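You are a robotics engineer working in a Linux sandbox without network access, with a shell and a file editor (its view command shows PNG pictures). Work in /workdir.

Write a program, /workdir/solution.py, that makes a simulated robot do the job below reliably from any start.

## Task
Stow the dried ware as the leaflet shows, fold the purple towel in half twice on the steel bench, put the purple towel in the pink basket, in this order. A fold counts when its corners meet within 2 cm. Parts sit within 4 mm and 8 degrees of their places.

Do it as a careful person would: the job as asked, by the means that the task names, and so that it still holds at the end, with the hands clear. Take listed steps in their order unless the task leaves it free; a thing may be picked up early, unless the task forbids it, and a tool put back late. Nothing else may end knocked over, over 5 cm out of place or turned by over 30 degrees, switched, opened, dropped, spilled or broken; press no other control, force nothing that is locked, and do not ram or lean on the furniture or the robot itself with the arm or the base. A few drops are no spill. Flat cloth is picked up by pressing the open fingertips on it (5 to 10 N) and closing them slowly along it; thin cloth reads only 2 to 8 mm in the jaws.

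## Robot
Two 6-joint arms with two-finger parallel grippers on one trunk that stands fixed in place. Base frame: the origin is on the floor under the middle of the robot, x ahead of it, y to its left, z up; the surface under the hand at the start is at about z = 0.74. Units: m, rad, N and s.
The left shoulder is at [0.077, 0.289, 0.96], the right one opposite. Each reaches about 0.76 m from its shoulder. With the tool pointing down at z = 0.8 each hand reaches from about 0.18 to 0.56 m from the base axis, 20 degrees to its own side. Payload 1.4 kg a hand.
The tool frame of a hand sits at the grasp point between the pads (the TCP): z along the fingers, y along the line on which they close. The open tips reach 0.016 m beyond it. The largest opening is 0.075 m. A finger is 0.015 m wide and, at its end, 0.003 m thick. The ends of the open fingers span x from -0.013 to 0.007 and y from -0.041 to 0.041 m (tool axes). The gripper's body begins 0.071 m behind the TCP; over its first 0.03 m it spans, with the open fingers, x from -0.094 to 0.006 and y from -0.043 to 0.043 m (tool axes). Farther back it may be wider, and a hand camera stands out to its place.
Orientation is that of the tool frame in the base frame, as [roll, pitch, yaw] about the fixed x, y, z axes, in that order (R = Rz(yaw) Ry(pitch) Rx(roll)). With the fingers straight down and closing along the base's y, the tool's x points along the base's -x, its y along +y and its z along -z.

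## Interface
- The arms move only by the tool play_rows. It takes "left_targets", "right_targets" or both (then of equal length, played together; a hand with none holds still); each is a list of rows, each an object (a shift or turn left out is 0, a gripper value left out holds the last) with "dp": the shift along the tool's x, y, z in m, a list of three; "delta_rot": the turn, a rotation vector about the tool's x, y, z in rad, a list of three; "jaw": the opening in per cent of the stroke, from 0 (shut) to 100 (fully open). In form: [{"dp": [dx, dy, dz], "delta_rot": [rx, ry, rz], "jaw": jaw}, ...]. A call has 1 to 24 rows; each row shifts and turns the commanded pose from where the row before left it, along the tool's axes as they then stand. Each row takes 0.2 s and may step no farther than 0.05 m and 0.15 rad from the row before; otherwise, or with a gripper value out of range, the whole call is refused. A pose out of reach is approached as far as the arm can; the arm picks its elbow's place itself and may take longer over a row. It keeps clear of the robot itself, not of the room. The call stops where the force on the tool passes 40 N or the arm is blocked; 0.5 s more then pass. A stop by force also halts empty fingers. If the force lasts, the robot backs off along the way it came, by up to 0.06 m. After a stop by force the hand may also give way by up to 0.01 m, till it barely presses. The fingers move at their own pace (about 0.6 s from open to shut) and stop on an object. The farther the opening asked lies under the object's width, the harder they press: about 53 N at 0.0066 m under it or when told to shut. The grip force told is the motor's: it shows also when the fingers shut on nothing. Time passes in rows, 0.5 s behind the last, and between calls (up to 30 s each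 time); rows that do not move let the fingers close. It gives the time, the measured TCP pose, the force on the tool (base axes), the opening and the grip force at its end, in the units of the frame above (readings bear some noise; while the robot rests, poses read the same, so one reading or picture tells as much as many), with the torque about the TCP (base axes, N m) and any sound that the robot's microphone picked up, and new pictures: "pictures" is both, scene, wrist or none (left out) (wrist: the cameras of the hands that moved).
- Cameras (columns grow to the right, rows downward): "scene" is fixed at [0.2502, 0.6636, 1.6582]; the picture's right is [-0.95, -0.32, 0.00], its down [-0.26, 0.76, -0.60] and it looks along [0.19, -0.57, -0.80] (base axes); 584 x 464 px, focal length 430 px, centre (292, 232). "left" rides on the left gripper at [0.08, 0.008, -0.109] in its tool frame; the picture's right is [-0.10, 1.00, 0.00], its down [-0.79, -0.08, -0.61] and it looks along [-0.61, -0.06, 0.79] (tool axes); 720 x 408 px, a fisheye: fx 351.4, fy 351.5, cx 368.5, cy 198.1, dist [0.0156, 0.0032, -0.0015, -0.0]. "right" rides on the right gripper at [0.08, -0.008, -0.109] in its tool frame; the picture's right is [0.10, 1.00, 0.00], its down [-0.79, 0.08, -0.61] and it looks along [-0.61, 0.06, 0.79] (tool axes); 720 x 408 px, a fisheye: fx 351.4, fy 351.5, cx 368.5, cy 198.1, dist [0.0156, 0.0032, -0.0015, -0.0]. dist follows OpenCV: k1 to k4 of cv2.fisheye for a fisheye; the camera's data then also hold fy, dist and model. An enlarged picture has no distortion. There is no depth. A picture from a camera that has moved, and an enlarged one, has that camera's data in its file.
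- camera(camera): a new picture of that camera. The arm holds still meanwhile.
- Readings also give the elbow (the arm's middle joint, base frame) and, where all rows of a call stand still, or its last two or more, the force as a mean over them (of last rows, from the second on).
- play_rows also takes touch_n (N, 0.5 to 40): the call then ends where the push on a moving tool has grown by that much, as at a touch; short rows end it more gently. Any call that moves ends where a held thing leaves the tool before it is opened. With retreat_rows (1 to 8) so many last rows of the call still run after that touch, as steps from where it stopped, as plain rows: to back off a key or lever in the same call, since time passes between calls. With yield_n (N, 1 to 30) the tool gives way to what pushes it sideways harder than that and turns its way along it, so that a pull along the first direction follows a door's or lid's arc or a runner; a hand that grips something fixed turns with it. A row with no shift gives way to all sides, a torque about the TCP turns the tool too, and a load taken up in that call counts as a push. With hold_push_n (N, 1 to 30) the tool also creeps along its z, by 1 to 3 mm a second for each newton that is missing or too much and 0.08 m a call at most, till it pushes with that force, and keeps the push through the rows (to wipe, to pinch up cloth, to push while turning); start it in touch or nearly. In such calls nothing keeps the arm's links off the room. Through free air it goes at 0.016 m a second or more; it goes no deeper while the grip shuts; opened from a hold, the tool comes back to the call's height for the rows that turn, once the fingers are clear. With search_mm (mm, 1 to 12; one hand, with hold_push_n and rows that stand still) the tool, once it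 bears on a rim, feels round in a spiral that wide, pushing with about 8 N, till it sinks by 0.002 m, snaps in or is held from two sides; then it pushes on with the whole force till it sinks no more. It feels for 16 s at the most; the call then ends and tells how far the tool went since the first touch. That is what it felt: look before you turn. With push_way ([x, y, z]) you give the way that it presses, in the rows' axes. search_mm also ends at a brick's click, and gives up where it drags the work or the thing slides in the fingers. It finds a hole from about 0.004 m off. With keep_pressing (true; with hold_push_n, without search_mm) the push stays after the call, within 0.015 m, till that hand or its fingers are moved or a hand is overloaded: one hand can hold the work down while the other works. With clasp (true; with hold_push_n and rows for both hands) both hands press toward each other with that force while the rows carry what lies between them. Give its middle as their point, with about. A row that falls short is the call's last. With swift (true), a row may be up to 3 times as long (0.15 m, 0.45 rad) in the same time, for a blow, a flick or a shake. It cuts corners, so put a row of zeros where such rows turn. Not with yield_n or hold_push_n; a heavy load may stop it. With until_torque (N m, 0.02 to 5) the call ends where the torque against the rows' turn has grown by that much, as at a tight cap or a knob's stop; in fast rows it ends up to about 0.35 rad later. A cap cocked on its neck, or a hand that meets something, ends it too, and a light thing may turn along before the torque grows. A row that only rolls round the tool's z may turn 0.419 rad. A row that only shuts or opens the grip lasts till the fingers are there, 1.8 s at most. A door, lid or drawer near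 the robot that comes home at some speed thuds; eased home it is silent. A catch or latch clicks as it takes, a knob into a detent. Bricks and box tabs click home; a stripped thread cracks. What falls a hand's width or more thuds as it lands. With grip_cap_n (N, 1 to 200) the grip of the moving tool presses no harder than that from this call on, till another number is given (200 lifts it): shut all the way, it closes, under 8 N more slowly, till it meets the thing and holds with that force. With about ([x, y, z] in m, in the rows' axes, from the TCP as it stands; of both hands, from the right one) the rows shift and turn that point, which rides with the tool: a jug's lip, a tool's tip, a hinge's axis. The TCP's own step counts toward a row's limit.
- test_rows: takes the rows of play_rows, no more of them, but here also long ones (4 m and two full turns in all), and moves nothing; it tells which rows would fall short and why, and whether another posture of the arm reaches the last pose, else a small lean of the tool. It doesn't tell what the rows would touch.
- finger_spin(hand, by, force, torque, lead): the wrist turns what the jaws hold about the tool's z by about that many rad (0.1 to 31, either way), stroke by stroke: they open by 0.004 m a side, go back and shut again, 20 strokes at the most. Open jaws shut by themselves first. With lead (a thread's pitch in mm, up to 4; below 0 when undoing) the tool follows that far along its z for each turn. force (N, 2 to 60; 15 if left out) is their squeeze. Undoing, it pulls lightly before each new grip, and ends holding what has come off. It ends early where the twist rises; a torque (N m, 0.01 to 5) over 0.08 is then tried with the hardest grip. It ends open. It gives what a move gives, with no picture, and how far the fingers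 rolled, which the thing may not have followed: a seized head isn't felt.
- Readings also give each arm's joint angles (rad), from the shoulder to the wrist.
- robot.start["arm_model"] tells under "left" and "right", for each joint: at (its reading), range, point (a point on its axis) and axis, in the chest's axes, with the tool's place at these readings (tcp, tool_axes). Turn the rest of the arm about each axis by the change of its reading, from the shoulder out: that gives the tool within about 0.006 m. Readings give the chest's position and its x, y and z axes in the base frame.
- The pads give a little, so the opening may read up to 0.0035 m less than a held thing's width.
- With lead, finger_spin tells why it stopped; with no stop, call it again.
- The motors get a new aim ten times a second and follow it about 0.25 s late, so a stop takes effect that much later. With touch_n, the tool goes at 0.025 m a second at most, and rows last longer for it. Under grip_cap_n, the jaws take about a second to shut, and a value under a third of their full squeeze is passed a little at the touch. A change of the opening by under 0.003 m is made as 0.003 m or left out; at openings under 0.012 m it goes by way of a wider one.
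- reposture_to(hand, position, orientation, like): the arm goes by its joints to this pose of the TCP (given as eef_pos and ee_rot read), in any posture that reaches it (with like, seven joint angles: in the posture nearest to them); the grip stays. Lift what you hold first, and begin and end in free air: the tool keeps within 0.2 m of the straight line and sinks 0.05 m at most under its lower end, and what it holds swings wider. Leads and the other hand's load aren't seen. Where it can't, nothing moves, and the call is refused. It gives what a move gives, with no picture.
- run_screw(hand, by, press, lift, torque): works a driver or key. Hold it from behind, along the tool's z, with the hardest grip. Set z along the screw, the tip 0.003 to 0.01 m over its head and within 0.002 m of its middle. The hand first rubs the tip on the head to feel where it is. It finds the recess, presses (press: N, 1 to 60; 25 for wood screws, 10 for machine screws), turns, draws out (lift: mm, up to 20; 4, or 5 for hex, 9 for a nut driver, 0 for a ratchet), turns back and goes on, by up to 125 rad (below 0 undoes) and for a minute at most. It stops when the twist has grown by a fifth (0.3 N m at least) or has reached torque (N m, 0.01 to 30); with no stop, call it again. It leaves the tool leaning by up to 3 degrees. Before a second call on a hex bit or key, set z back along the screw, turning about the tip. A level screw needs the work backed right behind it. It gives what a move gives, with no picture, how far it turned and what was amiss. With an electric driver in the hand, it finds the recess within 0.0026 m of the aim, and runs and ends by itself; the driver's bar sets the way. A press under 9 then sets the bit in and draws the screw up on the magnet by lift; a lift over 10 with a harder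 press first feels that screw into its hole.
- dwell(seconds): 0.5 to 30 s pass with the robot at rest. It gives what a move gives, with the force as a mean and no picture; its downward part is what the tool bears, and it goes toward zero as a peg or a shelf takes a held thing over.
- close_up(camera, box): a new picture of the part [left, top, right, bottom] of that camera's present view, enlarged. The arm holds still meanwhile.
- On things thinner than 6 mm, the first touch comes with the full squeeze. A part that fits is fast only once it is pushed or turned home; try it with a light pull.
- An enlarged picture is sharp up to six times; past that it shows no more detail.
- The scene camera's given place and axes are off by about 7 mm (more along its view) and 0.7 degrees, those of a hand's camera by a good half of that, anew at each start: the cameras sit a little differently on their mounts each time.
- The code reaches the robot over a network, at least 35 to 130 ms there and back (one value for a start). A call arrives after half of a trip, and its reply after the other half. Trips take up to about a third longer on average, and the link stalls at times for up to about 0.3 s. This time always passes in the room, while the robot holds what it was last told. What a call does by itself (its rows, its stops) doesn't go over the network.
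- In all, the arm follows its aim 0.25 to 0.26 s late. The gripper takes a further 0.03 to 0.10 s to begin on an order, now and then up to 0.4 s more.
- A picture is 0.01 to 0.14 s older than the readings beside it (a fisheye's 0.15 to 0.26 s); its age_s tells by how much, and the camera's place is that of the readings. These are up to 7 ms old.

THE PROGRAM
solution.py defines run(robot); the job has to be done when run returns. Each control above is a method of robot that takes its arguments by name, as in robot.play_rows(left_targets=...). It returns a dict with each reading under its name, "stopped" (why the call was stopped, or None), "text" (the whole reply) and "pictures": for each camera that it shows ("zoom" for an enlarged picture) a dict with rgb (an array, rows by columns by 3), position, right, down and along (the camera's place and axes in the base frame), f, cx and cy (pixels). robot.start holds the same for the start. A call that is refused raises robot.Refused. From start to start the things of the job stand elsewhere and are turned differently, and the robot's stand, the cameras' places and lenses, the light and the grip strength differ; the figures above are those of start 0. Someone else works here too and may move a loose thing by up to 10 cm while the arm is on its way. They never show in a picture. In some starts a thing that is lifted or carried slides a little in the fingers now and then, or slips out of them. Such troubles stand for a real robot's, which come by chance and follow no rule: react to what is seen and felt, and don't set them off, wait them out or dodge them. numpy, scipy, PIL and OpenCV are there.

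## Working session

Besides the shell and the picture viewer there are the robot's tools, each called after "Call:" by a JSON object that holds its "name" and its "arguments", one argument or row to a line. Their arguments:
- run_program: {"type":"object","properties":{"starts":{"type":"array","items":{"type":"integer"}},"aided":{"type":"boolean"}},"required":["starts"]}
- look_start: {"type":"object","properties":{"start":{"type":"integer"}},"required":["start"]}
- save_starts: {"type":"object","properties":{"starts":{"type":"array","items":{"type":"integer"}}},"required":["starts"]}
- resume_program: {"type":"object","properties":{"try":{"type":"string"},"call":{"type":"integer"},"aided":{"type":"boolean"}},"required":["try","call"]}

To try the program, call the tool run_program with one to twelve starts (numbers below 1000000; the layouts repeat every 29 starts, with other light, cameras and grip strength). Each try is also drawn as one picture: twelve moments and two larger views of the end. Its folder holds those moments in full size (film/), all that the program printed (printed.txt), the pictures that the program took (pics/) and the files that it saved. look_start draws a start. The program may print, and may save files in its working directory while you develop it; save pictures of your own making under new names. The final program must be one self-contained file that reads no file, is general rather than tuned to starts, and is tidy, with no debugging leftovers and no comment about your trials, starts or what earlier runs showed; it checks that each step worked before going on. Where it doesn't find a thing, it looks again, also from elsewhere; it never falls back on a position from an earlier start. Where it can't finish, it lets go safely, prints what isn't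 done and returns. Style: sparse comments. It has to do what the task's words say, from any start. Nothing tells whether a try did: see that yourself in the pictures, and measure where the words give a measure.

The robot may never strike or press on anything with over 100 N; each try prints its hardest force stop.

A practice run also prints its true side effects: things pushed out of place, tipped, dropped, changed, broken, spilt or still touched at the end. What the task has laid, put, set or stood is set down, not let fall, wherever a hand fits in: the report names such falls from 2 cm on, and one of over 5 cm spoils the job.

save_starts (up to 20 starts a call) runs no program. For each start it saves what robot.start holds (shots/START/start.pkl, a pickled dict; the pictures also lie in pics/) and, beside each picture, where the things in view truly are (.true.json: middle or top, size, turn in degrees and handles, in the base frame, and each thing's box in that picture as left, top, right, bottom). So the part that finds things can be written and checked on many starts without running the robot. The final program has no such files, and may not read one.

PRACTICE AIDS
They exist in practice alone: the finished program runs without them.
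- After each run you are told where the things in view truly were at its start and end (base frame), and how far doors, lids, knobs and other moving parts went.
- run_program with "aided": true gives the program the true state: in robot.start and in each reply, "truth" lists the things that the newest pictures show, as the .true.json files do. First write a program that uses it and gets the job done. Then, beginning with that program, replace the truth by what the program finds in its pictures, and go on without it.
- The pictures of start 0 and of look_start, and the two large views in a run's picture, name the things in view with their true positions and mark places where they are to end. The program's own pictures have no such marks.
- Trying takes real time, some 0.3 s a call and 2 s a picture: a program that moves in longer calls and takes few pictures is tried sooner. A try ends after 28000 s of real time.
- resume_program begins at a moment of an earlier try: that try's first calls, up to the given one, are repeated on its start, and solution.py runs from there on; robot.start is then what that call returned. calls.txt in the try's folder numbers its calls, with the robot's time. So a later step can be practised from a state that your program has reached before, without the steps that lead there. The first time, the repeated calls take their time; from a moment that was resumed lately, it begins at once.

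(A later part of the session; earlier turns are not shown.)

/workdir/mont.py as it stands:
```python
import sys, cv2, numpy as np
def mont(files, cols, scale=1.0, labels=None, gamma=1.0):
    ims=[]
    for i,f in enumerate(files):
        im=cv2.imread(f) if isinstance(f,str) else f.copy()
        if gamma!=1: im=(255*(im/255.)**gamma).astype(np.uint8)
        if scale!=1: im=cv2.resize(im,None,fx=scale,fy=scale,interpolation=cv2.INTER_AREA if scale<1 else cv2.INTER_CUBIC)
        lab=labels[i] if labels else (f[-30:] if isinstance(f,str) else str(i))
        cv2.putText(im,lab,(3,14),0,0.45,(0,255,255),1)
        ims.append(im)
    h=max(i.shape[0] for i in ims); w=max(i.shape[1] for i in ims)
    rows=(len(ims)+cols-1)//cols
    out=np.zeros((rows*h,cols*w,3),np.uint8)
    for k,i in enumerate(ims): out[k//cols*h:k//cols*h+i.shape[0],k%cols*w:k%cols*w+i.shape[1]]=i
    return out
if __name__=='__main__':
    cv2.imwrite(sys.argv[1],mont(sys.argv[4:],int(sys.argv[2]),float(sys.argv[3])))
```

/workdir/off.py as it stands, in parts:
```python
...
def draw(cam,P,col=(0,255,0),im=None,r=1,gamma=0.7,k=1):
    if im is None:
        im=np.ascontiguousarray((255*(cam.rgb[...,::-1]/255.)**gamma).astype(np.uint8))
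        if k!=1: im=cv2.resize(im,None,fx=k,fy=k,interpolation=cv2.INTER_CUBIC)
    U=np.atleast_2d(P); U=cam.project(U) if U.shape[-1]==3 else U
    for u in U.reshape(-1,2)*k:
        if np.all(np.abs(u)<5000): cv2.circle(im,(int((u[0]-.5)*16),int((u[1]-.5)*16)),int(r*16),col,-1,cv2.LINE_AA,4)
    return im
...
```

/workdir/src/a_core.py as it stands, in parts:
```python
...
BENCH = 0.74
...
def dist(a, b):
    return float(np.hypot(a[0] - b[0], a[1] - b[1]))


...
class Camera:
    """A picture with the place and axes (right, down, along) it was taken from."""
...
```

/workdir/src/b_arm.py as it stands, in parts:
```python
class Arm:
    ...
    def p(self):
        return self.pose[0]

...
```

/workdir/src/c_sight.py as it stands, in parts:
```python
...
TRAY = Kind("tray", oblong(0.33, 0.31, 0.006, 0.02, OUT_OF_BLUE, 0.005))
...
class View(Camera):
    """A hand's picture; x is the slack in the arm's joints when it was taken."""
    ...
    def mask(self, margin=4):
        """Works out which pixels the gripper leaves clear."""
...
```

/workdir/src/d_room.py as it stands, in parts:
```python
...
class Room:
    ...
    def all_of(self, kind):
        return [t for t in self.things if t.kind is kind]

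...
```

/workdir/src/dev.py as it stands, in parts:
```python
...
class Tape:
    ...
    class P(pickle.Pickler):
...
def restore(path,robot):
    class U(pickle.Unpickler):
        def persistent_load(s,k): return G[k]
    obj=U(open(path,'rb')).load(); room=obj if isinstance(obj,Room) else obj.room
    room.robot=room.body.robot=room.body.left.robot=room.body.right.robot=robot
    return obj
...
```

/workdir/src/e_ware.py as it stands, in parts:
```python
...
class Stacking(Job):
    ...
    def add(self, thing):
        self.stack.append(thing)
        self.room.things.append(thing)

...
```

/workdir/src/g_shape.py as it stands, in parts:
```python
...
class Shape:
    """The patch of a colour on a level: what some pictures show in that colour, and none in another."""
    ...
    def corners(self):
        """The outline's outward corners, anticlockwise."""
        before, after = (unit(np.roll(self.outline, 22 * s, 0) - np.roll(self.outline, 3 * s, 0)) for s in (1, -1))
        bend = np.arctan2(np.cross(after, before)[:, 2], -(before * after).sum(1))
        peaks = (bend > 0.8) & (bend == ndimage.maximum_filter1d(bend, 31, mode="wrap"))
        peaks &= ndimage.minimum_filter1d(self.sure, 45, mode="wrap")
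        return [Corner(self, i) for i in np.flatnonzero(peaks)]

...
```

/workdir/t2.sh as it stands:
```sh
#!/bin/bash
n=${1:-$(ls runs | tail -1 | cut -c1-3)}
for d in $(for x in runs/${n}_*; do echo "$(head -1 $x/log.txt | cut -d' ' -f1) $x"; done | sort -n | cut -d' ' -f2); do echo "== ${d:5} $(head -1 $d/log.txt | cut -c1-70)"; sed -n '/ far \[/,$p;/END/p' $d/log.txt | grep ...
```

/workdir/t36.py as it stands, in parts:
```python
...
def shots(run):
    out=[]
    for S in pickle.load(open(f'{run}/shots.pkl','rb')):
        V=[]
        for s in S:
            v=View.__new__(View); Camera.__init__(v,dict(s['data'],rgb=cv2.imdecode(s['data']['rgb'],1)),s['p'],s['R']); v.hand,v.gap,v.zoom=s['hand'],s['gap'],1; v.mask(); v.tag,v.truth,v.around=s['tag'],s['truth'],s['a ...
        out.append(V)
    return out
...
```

```bash
cd /workdir && cat src/d_room.py && sed -n 1,140p src/e_ware.py
```

```text
WARE = {BOWL: BOWLS, LARGE_BASIN: 1, SMALL_BASIN: 1}
SURE = {BOWL: 0.62, SMALL_BASIN: 0.42, LARGE_BASIN: 0.42}
CLEAR = {BOWL: 0.47, SMALL_BASIN: 0.21, LARGE_BASIN: 0.21, LADLE: 0.25}
STANDING, ASKEW = vec(0.004, 0.004, 0.001, 0.015, 0.015, 1e-5), vec(0.004, 0.004, 0.005, 0.08, 0.08, 1e-5)


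def hand_points(p, R, gap):
    """Points on a hand's outside: those of the fingers, and those of its body and camera."""
    finger = np.array([[0, 3, 16], [6, 7, -12], [-22, 5, -12], [8, 17, -40], [-38, 12, -40], [8, 24, -68], [-50, 22, -68]]) * 1e-3
    body = [(x, y, z) for x in (0.006, -0.045, -0.094) for y in (-0.05, 0, 0.05) for z in (-0.07, -0.11)]
    body += [(x, y, z) for x in (0.05, 0.098) for y in (-0.024, 0.024) for z in (-0.095, -0.135)]
    body += [(x, y, z) for x in (-0.005, -0.085) for y in (-0.04, 0.04) for z in (-0.17, -0.24)]
    fingers = np.concatenate([(finger + vec(0, gap / 2, 0)) * (1, s, 1) for s in (1, -1)])
    return p + fingers @ R.T, p + np.array(body) @ R.T


class Room:
    """What the cameras have shown: things that stand still serve as landmarks for the arms' calibration."""

    def __init__(self, body):
        self.body, self.robot = body, body.robot
        self.views, self.things = [], []
        self.fixed, self.stand, self.left_bound = 0, None, np.inf
        self.cloth = np.zeros((0, 2))

    def all_of(self, kind):
        return [t for t in self.things if t.kind is kind]

    def snap(self, arm):
        return View(self.robot.camera(camera=arm.side)["pictures"][arm.side], arm)

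    def mark(self, view, reach, others=()):
        others = [*self.things, *others]
        for thing in self.things:
            view.marks.pop(thing, None)
            if thing.landmark and np.linalg.norm(thing.p - view.p) < 0.8:
                marks, count = view.trace(thing, reach, others)
                close = (np.abs(view.misfit(thing, marks)[0]) < 0.5 * reach).sum()
                if close >= max(8, 0.45 * count):
                    view.marks[thing] = marks

    def take_in(self, view, doubt=0.02, others=()):
        """Adds a picture: finds where it was taken from, and improves the calibration by it."""
        view.align([t for t in self.things if t.landmark and np.linalg.norm(t.p - view.p) < 0.8], [*self.things, *others], doubt)
        self.mark(view, 3, others)
        for old in self.views[:-3] if self.fixed else ():
            old.shed()
        self.views = self.views[:self.fixed] + self.views[self.fixed:][-30:] + [view]
        adjust(self.views, (30, 10, 3, 1) if doubt > 0.03 else (6, 2))
        self.mark(view, 2, others)
        adjust(self.views, (1,))
        view.arm.slack = view.x
        return view

    def look(self, arm, others=()):
        return self.take_in(self.snap(arm), others=others)

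    def locate(self, view, kind, around, span=0.14):
        """A vessel that is not on the list, at or near a place, as this picture shows it; or None."""
        seen = Thing(kind, around, spread=STANDING)
        if view.polish(seen, self.things) > CLEAR[kind] and seen.tilt < 3.5 and self.free(seen.p, 0.09):
            return seen
        for _, guess in view.spot(kind, at(around, BENCH + 0.01), span, LOOSE, self.things, heights=(0.01, 0.01), most=5):
            seen = Thing(kind, guess.p, guess.R, ASKEW)
            if self.free(seen.p, 0.09) and view.polish(seen, self.things) > CLEAR[kind]:
                return seen
        return None

    def ground(self, p, radius):
        """The height of the flat support under a disc; None if the disc lies over an edge or the towel."""
        if len(self.cloth) and np.linalg.norm(self.cloth - p[:2], axis=1).min() < radius + 0.015:
            return None
        plates = [(t, vec(0, 0, 0), vec(0.17, 0.16), TRAY_FLOOR) for t in self.all_of(TRAY)]
        for thing, middle, half, z in [*plates, (self.stand, vec(0, -0.1245, 0), vec(0.098, 0.2225), BENCH + 0.005)]:
            beyond = (np.abs((p - thing.p) @ thing.R - middle)[:2] - half).max()
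            if beyond < radius + 0.004:
                return z if beyond < -radius - 0.012 else None
        return BENCH

    def clearance(self, points, skip=()):
        """About how far the nearest of these points stays from the bench and what stands on it."""
        gaps = [points[:, 2] - BENCH - 0.008, np.maximum(points[:, 0] - 0.11, np.abs(points[:, 1]) - 0.24),
                self.left_bound - points[:, 1]]
        for thing in self.things:
            if thing.kind.radius and thing not in skip:
                gaps.append(np.maximum(np.linalg.norm((points - thing.p)[:, :2], axis=1) - thing.kind.radius,
                                       points[:, 2] - thing.p[2] - thing.kind.height))
        local = (points - self.stand.p) @ self.stand.R
        for a, b in (*POSTS, RAIL, *PEGS):
            t = ((local - a) @ (b - a) / ((b - a) @ (b - a))).clip(0, 1)
            gaps.append(np.linalg.norm(local - a - t[:, None] * (b - a), axis=1) - 0.015)
        return np.min(gaps)

    def find_fingers(self, view):
        """The fingers' outline tells how the camera sits on its mount."""
        arm, fingers = view.arm, Thing(FINGERS, np.zeros(3))
        fingers.outline = finger_outline(view.gap)
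        if not any(v.arm is arm for v in self.views):
            trials = grid(*[(0.0135, 0.0015)] * 3)
            arm.x[11:14] -= trials[view.votes(fingers, trials, 2).argmax(), :3] @ view.hand[1]
            view.update()
        view.marks[fingers] = view.trace(fingers, 3)[0]
        view.mask()

    def explore(self, view):
        """Takes in a picture of an arm that is not calibrated yet, and the bowls that it shows."""
        count = sum(v.arm is view.arm and len(v.marks) > 1 for v in self.views)
        self.find_fingers(view)
        if count:
            self.take_in(view, (0.08, 0.06, 0.045)[min(count, 3) - 1])
        else:
            self.views.append(view)
        if len(self.all_of(BOWL)) < BOWLS or not count:
            for share, seen in view.spot(BOWL, at(view.p + 0.25 * view.R[:, 2], TRAY_FLOOR), 0.35, LOOSE, self.things,
                                         step=0.008, heights=(0.02, 0.02)):
                seen = Thing(BOWL, seen.p, seen.R, ASKEW)
                if (share > 0.7 and np.linalg.norm(seen.p - view.p) < 0.5 and self.free(seen.p, 0.11)
                        and view.polish(seen, self.things) > CLEAR[BOWL]):
                    marks = view.trace(seen, 2, self.things)[0]
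                    self.things.append(Thing(BOWL, at(seen.p, TRAY_FLOOR)))
                    view.marks[self.things[-1]] = marks
            adjust(self.views, (30, 10, 3, 1))
        view.maps = {}
        return [t for t in view.marks if t.kind is BOWL]

    def free(self, places, room):
        out = np.ones(np.shape(places)[:-1], bool)
        for thing in self.things:
            if thing.kind.discs:
                out &= np.linalg.norm((places - thing.p)[..., :2], axis=-1) > room
        return out

    def vote(self, views, kind, around, span, step=0.006, turns=None, R=None, room=0.0):
        """The best place for a thing by several pictures, fitted to them; with its agreement."""
        thing = Thing(kind, at(around, kind.foot), R, ROUND if turns is None else ON_BENCH)
        trials = grid((span[0], step), (span[1], step), None, None, None, turns)
        trials = trials[self.free(thing.p + trials[:, :3], room)]
        places, score = thing.p + trials[:, :3], np.zeros(len(trials))
        for view in views:
            near = np.linalg.norm(places - view.p, axis=1) < 0.6
            near &= view.sees(view.project(places), -1000 * np.abs(kind.outline[:, :2]).max())
            if near.any():
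                score[near] += np.maximum(view.votes(thing, trials[near], 4, 32) - 0.25, 0)
        best = 0.0, np.zeros(6)
        for _ in range(3):
            thing.x = thing.mean = trials[score.argmax()]
            score[np.linalg.norm(trials[:, :2] - thing.x[:2], axis=1) < 2.5 * step] = 0
            best = max(best, (self.refit(views, thing), thing.x), key=lambda f: f[0])
        share, thing.x = best
        thing.mean = thing.x * (1, 1, 0, 0, 0, 1)
        return thing, share

    def refit(self, views, thing, reaches=(10, 6, 3, 2)):
        """Fits one thing to several pictures; gives the share of its visible outline that agrees."""
        views = [v for v in views if np.linalg.norm(thing.p - v.p) < 0.6]
        for reach in reaches:
            traced = [(v, v.trace(thing, reach, self.things)[0]) for v in views]
            for _ in range(2):
                sums = [v.normal_equations(thing, marks, 0.6 * reach) for v, marks in traced]
                A, b = sum(s[0] for s in sums) + np.zeros((6, 6)), sum(s[1] for s in sums) + np.zeros(6)
                T = thing.twists * thing.spread
                thing.x = thing.x - thing.spread * np.linalg.solve(
                    T.T @ A @ T + np.eye(6), T.T @ b + (thing.x - thing.mean) / thing.spread)
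        return self.agreement(views, thing)

    def agreement(self, views, thing):
        shares = np.array([v.agreement(thing, self.things) for v in views if np.linalg.norm(thing.p - v.p) < 0.6] + [(0, 0.1)])
        return shares[:, 0] @ shares[:, 1] / max(shares[:, 1].sum(), 0.6)

    def forget(self, thing):
        self.things.remove(thing)
        for view in self.views:
            view.marks.pop(thing, None)

    def take_stock(self):
        """Drops what was wrongly taken for a bowl, and seeks missing ware in the pictures so far."""
        for bowl in self.all_of(BOWL):
            if self.agreement(self.views, bowl) < 0.45:
                self.forget(bowl)
        for kind, count in WARE.items():
            while len(self.all_of(kind)) < count and self.seek(kind, (0.4, -0.1), (0.26, 0.66), SURE[kind], room=0.115):
                pass
        return all(len(self.all_of(kind)) >= count for kind, count in WARE.items())

    def settle(self):
        for reach in (3, 2):
            for view in self.views:
                self.mark(view, reach)
            adjust(self.views, (reach / 2,) * 2)

    def vantage(self, arm, target, R, distance=0.3, above=20):
        """A hand's pose from which its camera sees the target just over the fingertips."""
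        ray = vec(-np.sin(np.radians(38 - above)), 0, np.cos(np.radians(38 - above)))
        return target - R @ (arm.mount[0] + distance * ray), R

    def seek(self, kind, around, span, least, views=None, **search):
        """Adds a thing if the pictures so far show it clearly."""
        thing, share = self.vote(views or self.views, kind, around, span, **search)
        if share < least:
            return None
        self.things.append(thing)
        self.settle()
        return thing

    def ware_middles(self):
        """For each arm that has ware on its side: the middle of that ware."""
        places = {arm: [t.p for t in self.things if t.kind.discs and t.p[1] * arm.sign > 0] for arm in self.body.arms}
        return {arm: at(np.mean(p, axis=0), BENCH + 0.04) for arm, p in places.items() if p}

    def tour(self, poses):
        self.body.move({arm: [pose] for arm, pose in poses.items()}, rest=3, jaw=OPEN)
        for arm in poses:
            self.explore(self.snap(arm))

    def survey(self, swing=0):
        """Finds the ware, the trays and the stand, and calibrates both arms on them; swing varies the views."""
        arms, middles = self.body.arms, {}
        for arm in arms:
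            arm.x, arm.slack = arm.mean.copy(), np.zeros(6)
        for places in (((0.25, 0.24), (0.22, -0.46)), ((0.3, 0.33), (0.2, -0.58)), ((0.3, 0.15), (0.3, -0.35))):
            if len(middles) < 2:
                self.tour({arm: (at(p, 0.98), tool(0, 0, swing)) for arm, p in zip(arms, places) if arm not in middles})
                middles = self.ware_middles()
        if len(middles) < 2:
            raise Again("no bowls were found")
        for tilt, roll, distance in ((22, -75, 0.29), (8, 35, 0.33), (20, -20, 0.3)):
            self.tour({arm: self.vantage(arm, p, tool(arm.azimuth(p), tilt, roll * arm.sign + swing), distance)
                       for arm, p in middles.items()})
            self.take_stock()
            middles.update(self.ware_middles())
        for arm, p in middles.items():
            self.seek(TRAY, p, (0.12, 0.12), 0.6, [v for v in self.views if v.arm is arm], step=0.008, turns=(0.2, 0.05))
        middle = np.mean([p[1] for p in middles.values()])
        self.tour({arm: (vec(0.37, middle + 0.17 * arm.sign, 0.96), tool(-20 * arm.sign, 15, swing)) for arm in arms})
        ring, share = self.vote(self.views[-4:], RING, (0.6, middle), (0.15, 0.3), room=0.12)
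        if share > 0.5:
            self.stand = self.seek(STAND, ring.p, (0.003, 0.003), 0.3, step=0.003, turns=(0.3, 0.01))
        if self.stand is None or len(self.all_of(BOWL)) < BOWLS - 1:
            raise Again("the stand and the ware were not found")
        self.fixed = len(self.views)
        self.left_bound = max(t.p[1] for t in self.all_of(BOWL)) + 0.095
        cloth = np.concatenate([v.on_level(np.argwhere(purple(v.rgb)[::4, ::4])[:, ::-1] * 4, BENCH + 0.01)[:, :2]
                                for v in self.views[-2:]])
        self.cloth = cloth[np.linalg.norm(cloth - np.median(cloth, axis=0), axis=1) < 0.22] if len(cloth) else cloth


# For a pinch on the rim: its radius and height, the slope of the wall, how deep the tips go, and the mass.
PINCH = {BOWL: (0.0595, 0.053, 22, 0.009, 0.2),
         SMALL_BASIN: (0.0745, 0.05, 42, 0.02, 0.1),
         LARGE_BASIN: (0.0885, 0.056, 42, 0.024, 0.15)}
ORDER = [LARGE_BASIN, SMALL_BASIN] + [BOWL] * BOWLS
SEATS = 0.008, 0.012, 0.016
# The ware nests as deep as the leaflet shows only if it is turned by whole facets.
BOWL_STEP, FACET = 0.01, 22.5
# Radius and height of the rim's inner edge, and of its outer one.
RIMS = {BOWL: ((0.0575, 0.052), (0.061, 0.052)),
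        SMALL_BASIN: ((0.0675, 0.0475), (0.079, 0.049)),
        LARGE_BASIN: ((0.0815, 0.053), (0.093, 0.0546))}
# How far a vessel, and a ladle, may have moved in the fingers: from the usual to a bad slide.
SLIPS = (((0.0015, 0.0012, 0.0015, 0.04, 0.04, 0.02), (0.003, 0.0015, 0.004, 0.12, 0.15, 0.03), (0.005, 0.002, 0.006, 0.12, 0.4, 0.05)),
         ((0.002, 0.0006, 0.0007, 0.03, 0.04, 0.01), (0.006, 0.001, 0.002, 0.08, 0.15, 0.03), (0.012, 0.001, 0.003, 0.15, 0.4, 0.05)))
AJAR, FORK = 0.032, 0.056
TRIES = 5


def upright(axis):
    """The least turn that makes an axis vertical."""
    return turn(unit(np.cross(axis, UP)) * np.arccos(np.clip(axis[2], -1, 1)))


def limited(v, most):
    return v * min(1, most / (np.linalg.norm(v) + 1e-12))


def pinch_pose(thing, azimuth, side, lean):
    """The hand's pose for a pinch on the rim of a vessel."""
    radius, height, slope, depth, _ = PINCH[thing.kind]
    square = tool(azimuth + 180, slope, 90 * side)
    R = square @ about((0, 1, 0), lean)
    p = radius * heading(azimuth) + height * UP + depth * square[:, 2] - TIP * R[:, 2] + 0.003 * R[:, 0]
    tipped = upright(thing.R[:, 2]).T if thing.tilt > 2 else np.eye(3)
    return thing.p + tipped @ p, tipped @ R


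class Job:
    """What the steps share: the robot, the room and ways through it."""

    def __init__(self, room):
        self.room, self.body = room, room.body

    def other(self, arm):
        return self.body.left if arm is self.body.right else self.body.right

    def nearest_arm(self, p):
        return min(self.body.arms, key=lambda arm: dist(arm.foot, p))

    def travel(self, arm, p, R, over=0.9, **options):
        """Goes up, across and down to a pose."""
        start, R0 = arm.goal()
        path = [(at(start, over), R0)] if start[2] < over - 0.01 and dist(start, p) > 0.03 else []
        if p[2] < over - 0.01 and dist(start, p) > 0.03:
            path.append((at(p, over), R))
        self.body.move({arm: [*path, (p, R)]}, **options)

    def park(self, arm, **options):
        if dist(arm.p, (0.26, 0.33 * arm.sign)) > 0.02:
            self.travel(arm, vec(0.26, 0.33 * arm.sign, 0.97), tool(), 0.95, **options)

    def withdraw(self, arm):
        """Lets go where the hand is, and backs out along the fingers."""
        arm.burden, arm.aim = 0, arm.read_pose()
        with suppress(Again):
            self.body.grip([arm], min(arm.gap + 0.012, OPEN))
        for way in (-0.04 * arm.R[:, 2], 0.04 * UP):
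            with suppress(Again):
                self.body.shift(arm, way, step=0.012)

    def in_hand(self, arm, view, held):
        """The held thing (kind, place and axes in the hand), measured anew."""
        (p, R), (kind, offset, axes) = view.hand, held
        fits = []
        for spread, first in zip(SLIPS[kind is LADLE], (2500, 12000, 30000)):
            thing = Thing(kind, p + R @ offset, R @ axes, vec(*spread), (p + 0.01 * R[:, 2], R))
            fits.append((view.polish(thing, first=first) - 0.01 * len(fits), thing))
            if fits[-1][0] > CLEAR[kind] + 0.1 * (kind is LADLE):
                break
        clear, thing = max(fits, key=lambda f: f[0])
        log('   in hand', ytru(self.room.robot.last, thing), np.round([f[0] for f in fits], 2), (thing.x[:3] * 1e3).round(1), np.degrees(thing.x[3:]).round(1), 'tilt %.1f' % thing.tilt, arm.gap)
        if arm.gap < 0.0012 or clear < 0.6 * CLEAR[kind]:
            raise Again("it is not in the hand")
        return kind, R.T @ (thing.p - p), R.T @ thing.R

    def carried(self, arm, held):
        p, R = arm.pose
        return Thing(held[0], p + R @ held[1], R @ held[2])

    def view_of(self, arm, target, aside=0, distance=0.27):
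        """Takes the hand's camera to a place from which it sees a target."""
        self.park(self.other(arm))
        for tilt in range(10, 71, 10):
            p, R = self.room.vantage(arm, target, tool(arm.azimuth(target) + aside, tilt), distance)
            if self.ease(arm, p, R, OPEN) < 1:
                self.travel(arm, p, R, 0.93, jaw=OPEN, rest=3)
                return self.room.look(arm)
        return None

    def ease(self, arm, p, R, gap, skip=(), back=0.0, spare=0.06):
        """How well a pose suits: 0 is best, above 1 it cannot be taken."""
        reach = min(arm.spare(p, R), arm.spare(p + back * UP, R))
        if reach < spare:
            return 9.0
        fingers, body = hand_points(p, R, gap)
        room = min(self.room.clearance(fingers, skip), self.room.clearance(body) - 0.004)
        inner = dist(p - 0.2 * R[:, 2], arm.foot)
        if room < 0.002 or inner < 0.13:
            return 9.0
        return 0.35 * max(0, 1 - reach / 0.3) + 0.4 * max(0, 1 - room / 0.015) + 0.2 * max(0, 1 - inner / 0.2)


class Stacking(Job):
    """Nests the basins and bowls on the stand's ring."""

    def __init__(self, room):
        super().__init__(room)
        self.stack, self.upset = [], []
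        self.last_seen, self.dropped = room.stand.p, False

    def offset(self, thing):
        return at(thing.point(0, 0, 0.04) - self.room.stand.p, 0)

    def seat(self):
        """Where the foot of the next vessel belongs."""
        axis, level = self.room.stand.p, len(self.stack)
        if level < 3:
            return at(axis, BENCH + SEATS[level])
        off, usual = limited(self.offset(self.stack[-1]), 0.008), BENCH + SEATS[2] + BOWL_STEP * (level - 3)
        z = usual + 0.7 * np.clip(self.stack[-1].p[2] - usual, -0.004, 0.006)
        return at(axis + off - limited(off, 0.0015), z + BOWL_STEP)

    def hover(self):
        return max([BENCH + 0.04] + [t.p[2] + t.kind.height for t in self.stack]) + 0.012

    def plan(self, arm, thing, seat):
        """The pinch that suits both the vessel's place and its seat; None if there is none."""
```

```bash
cd /workdir && ./t2.sh 066 'GAPS|REL (gap|end|depth|far|true)|CYC (bef|aft)|AGAIN|END|slide| len |box'; cat off.py; cat t37.py
```

```text
== 066_start2 0 {'x1': 0.005}
far 1.19 0.4 len 259 short -16
far A(428 -222 3) B(400 48 6)
far 1.23 0.7 len 261 short -17
far A(428 -222 3) B(402 49 6)
far 1.0 0.51 len 262 short -20
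far A(427 -221 2) B(400 51 6)
far 1.23 0.45 len 262 short -19
far A(429 -220 2) B(400 51 6)
AGAIN the towel does not lie flat
BC(-57 -25 6)
box [0.3181 0.0611 0.74  ] 91 0.284210741519928 0.1969507336616516 fill 0.871
slide [0.322  0.0602 0.743 ] [0.3967 0.0075 0.743 ] 90.0 0.0 left -135 0
BC(18 -62 4)
box [0.3774 0.0089 0.74  ] 167 0.28963401913642883 0.18465688824653625 fill 0.861
slide [0.3754 0.0052 0.743 ] [0.4003 0.0576 0.743 ] -56.6359498156728 0.0 left -75 0
BC(45 10 30)
box [0.4051 0.0512 0.74  ] 123 0.2813427746295929 0.17838957905769348 fill 0.761
AGAIN the towel does not lie flat
AD(-33 -21 2) BC(-6 -36 5)
box [0.2645 0.0623 0.74  ] 88 0.3614217936992645 0.13413658738136292 fill 0.715
END the towel could not be folded , 1.0]]
END the towel could not be folded , 1.0]]
== 066_start4 1 {'x1': 0.011}
far 0.51 0.49 len 270 short 4
far A(401 -256 2) B(414 17 11)
AD(-5 -6 8) BC(-3 -4 17)
box [ 0.3495 -0.0624  0.74  ] 86 0.2762812674045563 0.14217600226402283 fill 0.944
end [424.3  13.4] edge 18.9 doubt 0.73
true A(410 -257 2) B(426 13 13) C(423 9 30) D(405 -263 10)
gap 3.5 [-2.6  2.3 12.9]
depth 16.6
end [413.9  28.2] edge 25.0 doubt 0.55
true A(418 31 8) B(418 -29 87) C(422 -35 86) D(415 23 5)
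AB(-7 2 4) AC(-4 -2 14) AD(-3 -8 -1) BC(3 -4 10) BD(4 -10 -5) CD(1 -6 -15)
box [0.3519 0.0199 0.74  ] 3 0.14791178703308105 0.12863267958164215 fill 0.935
before B(-7 2 4) C(-4 -2 14) D(-3 -8 -1) top 27 MAX 16
end [414.8  31.6] edge 29.9 doubt 0.41
true A(420 29 6) B(413 31 10) C(416 27 20) D(417 21 5)
gap 5.1 [-2.2  0.4 17.2]
after  B(21 3 18) C(29 -2 21) D(-3 -29 0) top 36 MAX 47
== 066_start6 2 {'x1': 0.008, 'z1': 0.004, 'margin': 0.03}
far 0.58 0.47 len 277 short 7
far A(412 -261 3) B(435 10 11)
far 1.19 0.62 len 253 short 21
far A(416 -252 2) B(434 19 5)
far 1.14 0.69 len 253 short 20
far A(419 -251 2) B(433 20 5)
AGAIN the towel does not lie flat

box [0.3225 0.0977 0.74  ] 88 0.2782696783542633 0.20935766398906708 fill 0.951
slide [0.3232 0.0953 0.743 ] [0.4045 0.1013 0.743 ] 1.2715747275999547 0.0 left -135 0

box [0.3999 0.0977 0.74  ] 90 0.2807732820510864 0.21093013882637024 fill 0.946
AGAIN a corner is not where it should be

box [0.4004 0.0982 0.74  ] 91 0.27976036071777344 0.21207265555858612 fill 0.943
AGAIN a corner is not where it should be

box [0.4003 0.0985 0.74  ] 91 0.27942368388175964 0.21123021841049194 fill 0.946
AGAIN a corner is not where it should be
END the towel could not be folded , 1.0]]
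END the towel could not be folded , 1.0]]
== 066_start9 3 {'x1': 0.005}
far 0.42 0.3 len 269 short 8
far A(417 -258 2) B(431 14 11)
far 1.86 0.44 len 259 short 9
far A(429 -247 2) B(432 24 5)
far 1.4 0.38 len 259 short 8
far A(428 -248 2) B(432 24 5)
far 1.44 0.29 len 259 short 5
far A(427 -246 2) B(430 25 5)
AGAIN the towel does not lie flat

box [0.3261 0.0009 0.74  ] 91 0.2750239670276642 0.21326260268688202 fill 0.939
slide [0.3239 0.0028 0.743 ] [0.4069 0.0491 0.743 ] -90.0 0.0 left -45 0

box [0.3842 0.0491 0.74  ] 33 0.2675061821937561 0.21195121109485626 fill 0.768
slide [0.3873 0.0436 0.743 ] [ 0.3877 -0.0053  0.743 ] -90.0 0.0 left -45 0

box [0.3923 0.0102 0.74  ] 144 0.2698613405227661 0.20859260857105255 fill 0.797
far 0.56 0.61 len 268 short -1
far A(253 19 107) B(241 -248 111)
AD(-2 14 -18) BC(9 9 -12)
box [ 0.3579 -0.0099  0.74  ] 87 0.28115537762641907 0.14362189173698425 fill 0.936
end [427.   20.5] edge 21.8 doubt 0.92
true A(429 10 27) B(406 -261 13) C(415 -252 1) D(427 24 9)
gap 3.2 [ 0.3 -2.2 17.1]
depth 24.0
end [429.5  24.6] edge 23.0 doubt 0.59
true A(433 -41 92) B(424 25 5) C(428 27 9) D(402 -19 71)
END the towel could not be folded , 1.0]]
END the towel could not be folded , 1.0]]
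== 066_start1 4 {'x1': 0.011}
far 0.97 0.73 len 260 short 15
far A(417 -255 2) B(431 17 9)
far 1.2 0.61 len 249 short 23
far A(428 -250 2) B(431 23 6)
far 0.97 0.21 len 242 short 26
far A(432 -248 2) B(431 25 5)
far 1.05 0.5 len 242 short 27
far A(427 -249 2) B(429 24 5)
AGAIN the towel does not lie flat

box [0.3238 0.0496 0.74  ] 90 0.2763095200061798 0.21282052993774414 fill 0.948
slide [0.3224 0.0509 0.743 ] [0.4077 0.0946 0.743 ] -90.0 0.0 left -45 0

box [0.3913 0.0964 0.74  ] 30 0.2708885073661804 0.2108764350414276 fill 0.758
slide [0.3936 0.0885 0.743 ] [0.382  0.0521 0.743 ] -90.0 0.0 left -45 0

box [0.3793 0.0648 0.74  ] 148 0.2731034755706787 0.2101735770702362 fill 0.791
far 0.59 0.45 len 268 short -0
far A(252 6 111) B(249 -248 112)
AD(5 12 -18) BC(12 6 -13)
box [0.3593 0.0397 0.74  ] 90 0.27904146909713745 0.1435755044221878 fill 0.939
end [425.9  27.1] edge 18.2 doubt 0.86
true A(422 14 27) B(417 -255 14) C(429 -249 1) D(427 26 9)
gap 3.6 [-0.1 -2.3 16.5]
depth 20.6
end [431.7  22. ] edge 22.0 doubt 0.86
true A(426 -54 108) B(430 18 5) C(433 24 6) D(402 -17 75)
END the towel could not be folded , 1.0]]
END the towel could not be folded , 1.0]]
== 066_start0 5 {'x1': 0.008, 'z1': 0.004, 'margin': 0.03}
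far 2.79 0.43 len 281 short -7
far A(403 -257 3) B(377 -14 1)
far 3.12 0.24 len 281 short -8
far A(407 -258 2) B(376 -14 1)
far 3.89 0.49 len 283 short -9
far A(408 -257 2) B(375 -14 1)
AGAIN the towel does not lie flat
BC(-59 34 19)
box [0.3197 0.004  0.74  ] 83 0.29990410804748535 0.19494523108005524 fill 0.865
END the towel could not be folded , 1.0]]
END the towel could not be folded , 1.0]]
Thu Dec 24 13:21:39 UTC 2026
import glob
for f in sorted(glob.glob('/workdir/src/[a-h]_*.py')): exec(compile(open(f).read(),f,'exec'))
import pickle,sys,json,os,time,io
exec(open('/workdir/src/dev.py').read().replace("open('log.txt','w')","sys.stdout if os.environ.get('LOG') else io.StringIO()"))
from mont import mont
np.set_printoptions(precision=4,suppress=True,linewidth=200)
class Fake:
    def __init__(s,n): s.start=pickle.load(open(f'/workdir/shots/{n}/start.pkl','rb')) if isinstance(n,int) else n
def truth(n):
    T={}
    for f in glob.glob(f'/workdir/shots/{n%29}/**/*.true.json',recursive=True):
        t=json.load(open(f))
        for o in (t if isinstance(t,list) else t['things']): T[(o['name'],tuple(o.get('centre',o.get('top'))))]=o
    return list(T.values())
def stand_xy(n): return vec(*[t for t in truth(n) if 'stand' in t['name']][0]['centre'][:2],0)
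def true_things(n):
    S=stand_xy(n); o=[]
    for k,ps in ((BOWL,[(-245,391),(-356,492),(-356,290),(-134,492),(-134,290),(-355,-487)]),(LARGE_BASIN,[(-173,-451)]),(SMALL_BASIN,[(-330,-314)]),(TRAY,[(-245,391),(-245,-389)])):
        for p in ps: o.append(Thing(k,S+at(vec(*p)/1000,k.foot),spread=vec(4e-4,4e-4,2e-4,1e-5,1e-5,1e-5)))
    return o
def rect(cam,o,e1,e2,w,h,res,grid=0.02,gamma=0.7):
    "image of the plane o+e1*s+e2*t; s right, t down"
    s,t=np.meshgrid((np.arange(int(w/res))+.5)*res,(np.arange(int(h/res))+.5)*res)
    P=vec(*o)+s[...,None]*vec(*e1)+t[...,None]*vec(*e2); u=cam.project(P)
    im=sample(cam.rgb,u)[...,::-1]*cam.sees(u)[...,None]; im=np.ascontiguousarray((255*(im/255.)**gamma).astype(np.uint8))
    if grid:
        for a in np.arange(0,w,grid):
            for c in np.arange(0,h,grid): cv2.circle(im,(int(a/res),int(c/res)),1,(0,255,255) if abs(a/grid%5)>.01 or abs(c/grid%5)>.01 else (0,0,255),-1)
    return im
def draw(cam,P,col=(0,255,0),im=None,r=1,gamma=0.7,k=1):
    if im is None:
        im=np.ascontiguousarray((255*(cam.rgb[...,::-1]/255.)**gamma).astype(np.uint8))
        if k!=1: im=cv2.resize(im,None,fx=k,fy=k,interpolation=cv2.INTER_CUBIC)
    U=np.atleast_2d(P); U=cam.project(U) if U.shape[-1]==3 else U
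    for u in U.reshape(-1,2)*k:
        if np.all(np.abs(u)<5000): cv2.circle(im,(int((u[0]-.5)*16),int((u[1]-.5)*16)),int(r*16),col,-1,cv2.LINE_AA,4)
    return im
def show(v,things=None,k=1,r=.8):
    im=draw(v,np.zeros((0,2)),k=k)
    for t in (v.marks if things is None else things):
        draw(v,v.edges(t,t.outline)[0],(0,0,255),im,r,k=k)
        if t in v.marks: draw(v,v.marks[t][1],(0,255,0),im,r,k=k)
    return im
def old_views(start):
    "views of run 005, with the old calibration"
    out,st=pickle.load(open(f'/workdir/runs/005_start{start}/cal.pkl','rb')); b=Robot(Fake(st)); C=pickle.load(open('/workdir/cals.pkl','rb')); V=[]
    for a in b.arms: c=C[(start,a.side)]; a.x=np.r_[c[:9],0,0,c[9:]]
    for h,rep in out:
        a=getattr(b,h); cam=Camera(rep['pictures'][h]); R=cam.R@a.mount[1].T; q=a.chain.solve(cam.p-R@a.mount[0],R)[0]
        a.reply=dict(st); a.reply[h+'_joint angles']=np.insert(q,2,0); V.append(View(rep['pictures'][h],a))
    return b,V
class Replay:
    "serves the recorded replies in order"
    def __init__(s,run): s.start,s.calls=pickle.load(open(f'/workdir/runs/{run}/tape.pkl','rb')); s.i=0; s.Refused=RuntimeError; s.run=run
    def full(s,i):
        r=s.calls[i][2]; P={}
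        for c,p in r.get('pictures',{}).items():
            f=sorted(glob.glob(f'/workdir/runs/{s.run}/pics/*_{c}.png'))
            if p['rgb'] is None:
                n=sum(c in x[2].get('pictures',{}) for x in s.calls[i:]); p=dict(p,rgb=cv2.imread(f[-n])[...,::-1].copy())
            P[c]=p
        return dict(r,pictures=P)
    def __getattr__(s,name):
        def f(**k):
            while s.calls[s.i][0]!=name: s.i+=1
            s.i+=1; s.last=s.full(s.i-1); return s.last
        return f
def tape_views(run,b=None,only=None):
    r=Replay(run); b=b or Robot(r); V=[]
    for i,(name,k,rep) in enumerate(r.calls):
        if 'left_eef_pos' in rep: b.take(rep)
        if name in('camera','close_up') and k['camera']!='scene' and (not only or only(i)):
            rep=r.full(i)
            v=View(next(iter(rep['pictures'].values())),getattr(b,k['camera'])); v.truth=rep.get('truth'); v.call=i; v.reply=b.reply; V.append(v)
    return b,V
from off import *
LF=dict(centre=[.918,.031,.873],yaw=-87)
ims=[]
for f in ('007','008'):
    d=json.load(open(f'runs/007_start1/pics/{f}_zoom.json')); d['rgb']=cv2.imread(f'runs/007_start1/pics/{f}_zoom.png')[...,::-1].copy(); c=Camera(d); print(c.p,c.R[:,2],c.f)
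    t=LF; C=vec(*t['centre']); yaw=t['yaw']+90
    lean=np.radians(float(sys.argv[1])); e1=about(UP,yaw)@vec(0,-1,0); e2=about(UP,yaw)@vec(-np.sin(lean),0,-np.cos(lean)); n=np.cross(e1,e2)
    r=c.rays(vec(*{'007':(620,260),'008':(120,270)}[f])); P=c.p+r*((C-c.p)@n)/(r@n)
    ims.append(rect(c,P-.04*e1-.045*e2,e1,e2,.08,.08,.000125,0,1))
cv2.imwrite('v/a.png',np.hstack(ims))
```

```bash
cd /workdir && cat > t38.py <<'E'
from off import *
def load(run):
    out=[]
    for S in pickle.load(open(f'runs/{run}/shots.pkl','rb')):
        V=[]
        for s in S:
            c=Camera(dict(s['data'],rgb=cv2.imdecode(s['data']['rgb'],1)),s['p'],s['R']); c.hand=s['hand']; c.gap=s['gap']; c.s=s; V.append(c)
        out.append((S[0]['tag'],V,S[0]['truth']))
    return out
if __name__=='__main__':
  ims=[]
  for run,idx in (('066_start1',(4,6,8)),('066_start2',(4,)),('066_start0',(4,)),('066_start6',(6,))):
    L=load(run); print(run,[t[0][0] for t in L])
    for i in idx:
        tag,V,c=L[i]
        im=draw(V[0],c,r=1.5); ims.append(im[::-1,::-1].copy() if 0 else im)
  cv2.imwrite('v/a.png',mont(ims,2,1))
E
python3 t38.py; sed -n 1,140p src/c_sight.py | grep -n "def \|class " ; grep -n "def mask" -A22 src/c_sight.py; grep -n "def purple" -A5 src/c_sight.py
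```

```text
066_start1 ['b', 'b', 's', 'c', 'c', 'c', 'c', 'c', 'c', 'c', 'c', 'c', 'c', 's', 's', 's', 'c', 'c', 'c', 'c', 's', 'e', 'e']
066_start2 ['b', 'b', 's', 'c', 'c', 'c', 'c', 'c', 'c', 'c', 'c', 'c', 'c', 's', 's', 's', 'c', 'c', 'c', 'c', 'c', 'c', 's']
066_start0 ['b', 'b', 's', 's', 'c', 'c', 'c', 'c', 'c', 'c', 'c', 'c', 'c', 's']
066_start6 ['b', 'b', 's', 'c', 'c', 'c', 'c', 'c', 'c', 'c', 'c', 'c', 's', 's', 'c', 'c', 's', 'c', 'c', 's', 'c', 'c']
8:def wire(points, sense=ANY, tube=0.0):
14:def line(a, b, sense=ANY, tube=0.0, step=0.012):
18:def rod(a, b, tube, step=0.012):
22:def circle(radius, z, sense=ANY, tube=0.0, count=48):
28:def oblong(length, width, z, corner, sense=ANY, tube=0.0, step=0.015):
35:def finger_outline(gap):
49:class Kind:
53:    def __init__(self, name, outline, foot=BENCH, discs=(), detail=None, size=(0, 0)):
59:def basin(name, radius, height, floor):
69:def moved(rows, p, R):
73:def cup_outline(count):
77:def ladle_outline(step):
110:class Thing:
113:    def __init__(self, kind, p, R=None, spread=ROUND, frame=None):
120:    def pivot(self):
124:    def p(self):
128:    def R(self):
132:    def tilt(self):
136:    def twists(self):
139:    def point(self, *local):
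189:    def mask(self, margin=4):
190-        """Works out which pixels the gripper leaves clear."""
191-        clear = np.ones(self.rgb.shape[:2], np.uint8)
192-        for hull in [(FINGER_HULL + vec(0, self.gap / 2, 0)) * (1, s, 1) for s in (1, -1)] + [PALM_HULL]:
193-            points = np.concatenate([(hull[:, None] * t + hull * (1 - t)).reshape(-1, 3) for t in (0.25, 0.5, 1)])
194-            pixels = self.project(self.hand[0] + points @ self.hand[1].T).clip(-5000, 5000)
195-            cv2.fillConvexPoly(clear, cv2.convexHull(pixels.astype(np.int32)), 0)
196-        if self.dist is not None:
197-            rows, columns = np.indices(clear.shape)
198-            clear[np.hypot(columns - self.centre[0], rows - self.centre[1]) > 385] = 0
199-        self.room = cv2.distanceTransform(np.pad(clear, 1), cv2.DIST_L2, 3)[1:-1, 1:-1] / self.zoom - margin
200-
201-    def shed(self):
202-        """Frees the picture; the traced edges stay."""
203-        self.data = self.rgb = self.image = self.room = self.maps = None
204-
205-    def frame_of(self, thing):
206-        return self.hand if thing.kind is FINGERS else (thing.p, thing.R)
207-
208-    def edges(self, thing, rows):
209-        """Where outline rows lie in the room, as this camera sees them."""
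210-        p, R = self.frame_of(thing)
211-        P, T = p + rows[:, :3] @ R.T, rows[:, 3:6] @ R.T
143:def purple(rgb):
144-    r, g, b = np.moveaxis(cv2.GaussianBlur(rgb, (0, 0), 1).astype(np.float32) + 4, -1, 0)
145-    return cv2.morphologyEx(((r > 1.2 * g) & (b > 1.5 * g) & (b > 1.1 * r)).astype(np.uint8), cv2.MORPH_OPEN, np.ones((3, 3))) > 0
146-
147-
148-def grid(*ranges):
```

View /workdir/v/a.png

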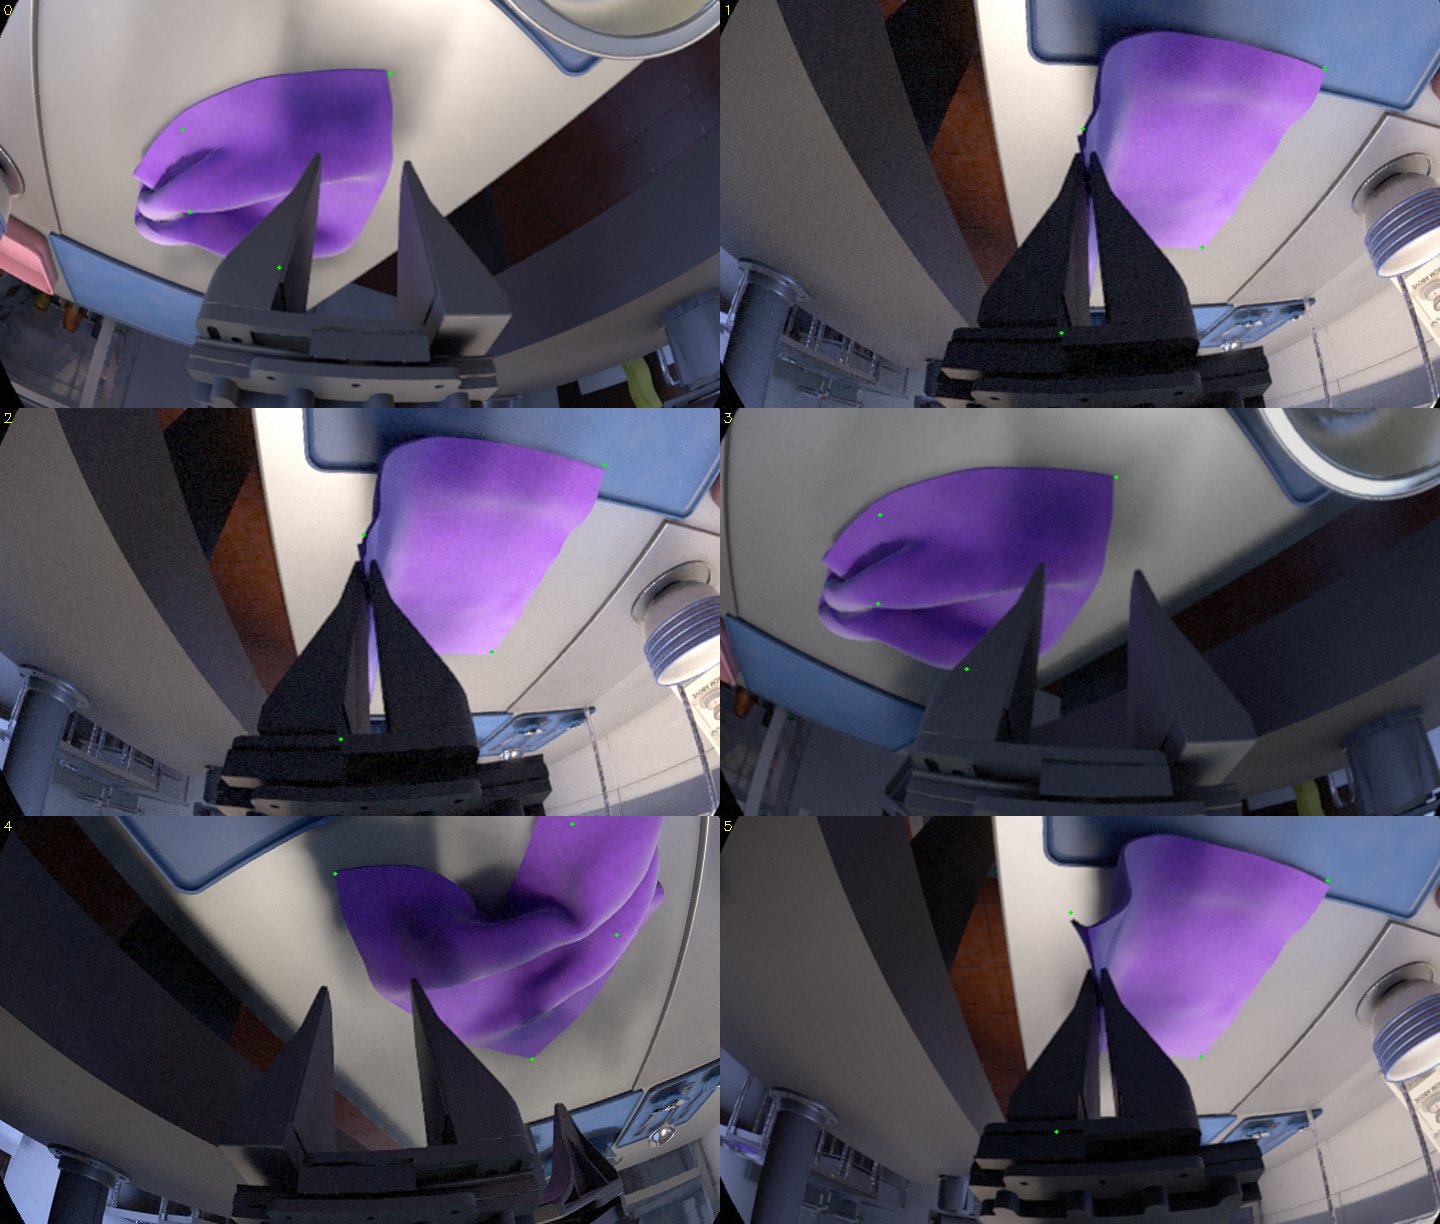

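```bash
cd /workdir && cat > t39.py <<'E'
from t38 import *
def prep(c): c.zoom=1; View.mask(c); return c
if __name__=='__main__':
  for run in sorted(glob.glob('runs/066_*')):
    L=load(run[5:]); room=restore(run+'/room.ck',None); rim=max(t.p[1] for t in room.all_of(TRAY))-.155; print(run)
    seen=set()
    for tag,V,c in L:
        if tag=='corner' and len(V)==2 and c is not None and (k:=tuple(c[0].round(4))) not in seen:
            seen.add(k); V=[prep(v) for v in V]; low=c[np.argsort(c[:,2])[:2]]; low=low[np.argsort(-low[:,1])]; out=[]; P=[]
            for v,t,z in zip(V,low,(.008,.003)):
                k=min(Shape([v],t,z=BENCH+z).corners(),key=lambda k:dist(k.p,t)); P.append(k.p)
                out.append('err %s doubt %.2f ang %.0f'%(((k.p-t)*1e3).round(0),k.doubt,k.angle))
            print('  over %.0f'%((low[0,1]-rim)*1e3),*out,'len %.0f'%(dist(*P)*1e3))
E
python3 t39.py
```

```text
runs/066_start0
  over -14 err [ 40. -16.   7.] doubt 1.04 ang 118 err [-0.  1.  0.] doubt 0.20 ang 88 len 227
  over -11 err [ 45. -42.   4.] doubt 1.65 ang 63 err [-2.  2.  1.] doubt 0.30 ang 87 len 208
  over -14 err [ 41. -13.   7.] doubt 1.03 ang 120 err [-2.  2.  1.] doubt 0.26 ang 87 len 230
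  over -14 err [ 42. -14.   7.] doubt 1.04 ang 120 err [-2.  1.  1.] doubt 0.29 ang 87 len 228
runs/066_start1
  over 17 err [ 3. -2. -1.] doubt 0.68 ang 108 err [ 6. -3.  1.] doubt 0.43 ang 85 len 274
  over 23 err [-1. -3.  2.] doubt 0.65 ang 111 err [ 3. -3.  1.] doubt 0.33 ang 86 len 273
  over 25 err [-3. -2.  3.] doubt 0.66 ang 109 err [ 2. -2.  1.] doubt 0.20 ang 88 len 274
  over 24 err [-4. -1.  3.] doubt 0.66 ang 110 err [ 3. -2.  1.] doubt 0.28 ang 87 len 273
  over 26 err [-176.  -19.    1.] doubt 0.69 ang 105 err [ 0. -1.  2.] doubt 0.18 ang 89 len 308
runs/066_start2
  over 48 err [-0. -1.  2.] doubt 0.43 ang 102 err [ 2. -1.  0.] doubt 0.27 ang 86 len 272
  over 51 err [-1. -2.  2.] doubt 0.38 ang 100 err [ 2. -1.  1.] doubt 0.22 ang 88 len 272
  over 51 err [-2. -0.  2.] doubt 0.36 ang 98 err [ 1. -2.  1.] doubt 0.25 ang 87 len 274
  over 53 err [-50. -45.   3.] doubt 1.44 ang 135 err [-1.  1.  2.] doubt 0.20 ang 92 len 240
  over 52 err [ -64. -125.    3.] doubt 3.06 ang 18 err [0. 2. 2.] doubt 0.22 ang 92 len 169
  over 51 err [-55. -46.   3.] doubt 1.91 ang 151 err [-0.  0.  2.] doubt 0.23 ang 92 len 239
  over 51 err [-56. -45.   2.] doubt 1.97 ang 153 err [0. 2. 2.] doubt 0.24 ang 95 len 237
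runs/066_start4
  over 17 err [ 3. -5. -3.] doubt 0.53 ang 101 err [1. 1. 1.] doubt 0.27 ang 87 len 268
runs/066_start6
  over 10 err [ 9. -5. -3.] doubt 0.48 ang 97 err [-148.  115.    0.] doubt 1.47 ang 44 len 235
  over -10 err [ 45. -44.  -0.] doubt 1.80 ang 63 err [-155.  112.    1.] doubt 0.76 ang 83 len 220
  over 20 err [-1. -2.  3.] doubt 0.75 ang 116 err [-158.   95.    1.] doubt 0.60 ang 97 len 244
runs/066_start9
  over 14 err [ 4. -5. -3.] doubt 0.52 ang 101 err [ 3. -1.  1.] doubt 0.28 ang 87 len 268
  over 24 err [-2. -2.  3.] doubt 0.59 ang 108 err [ 1. -2.  1.] doubt 0.17 ang 89 len 271
  over 24 err [-2. -3.  3.] doubt 0.59 ang 107 err [ 4. -1.  1.] doubt 0.32 ang 86 len 270
  over 25 err [-2. -3.  3.] doubt 0.61 ang 109 err [ 3. -1.  1.] doubt 0.25 ang 87 len 270
  over 25 err [-176.  -17.    1.] doubt 0.84 ang 110 err [1. 1. 2.] doubt 0.17 ang 90 len 307
```

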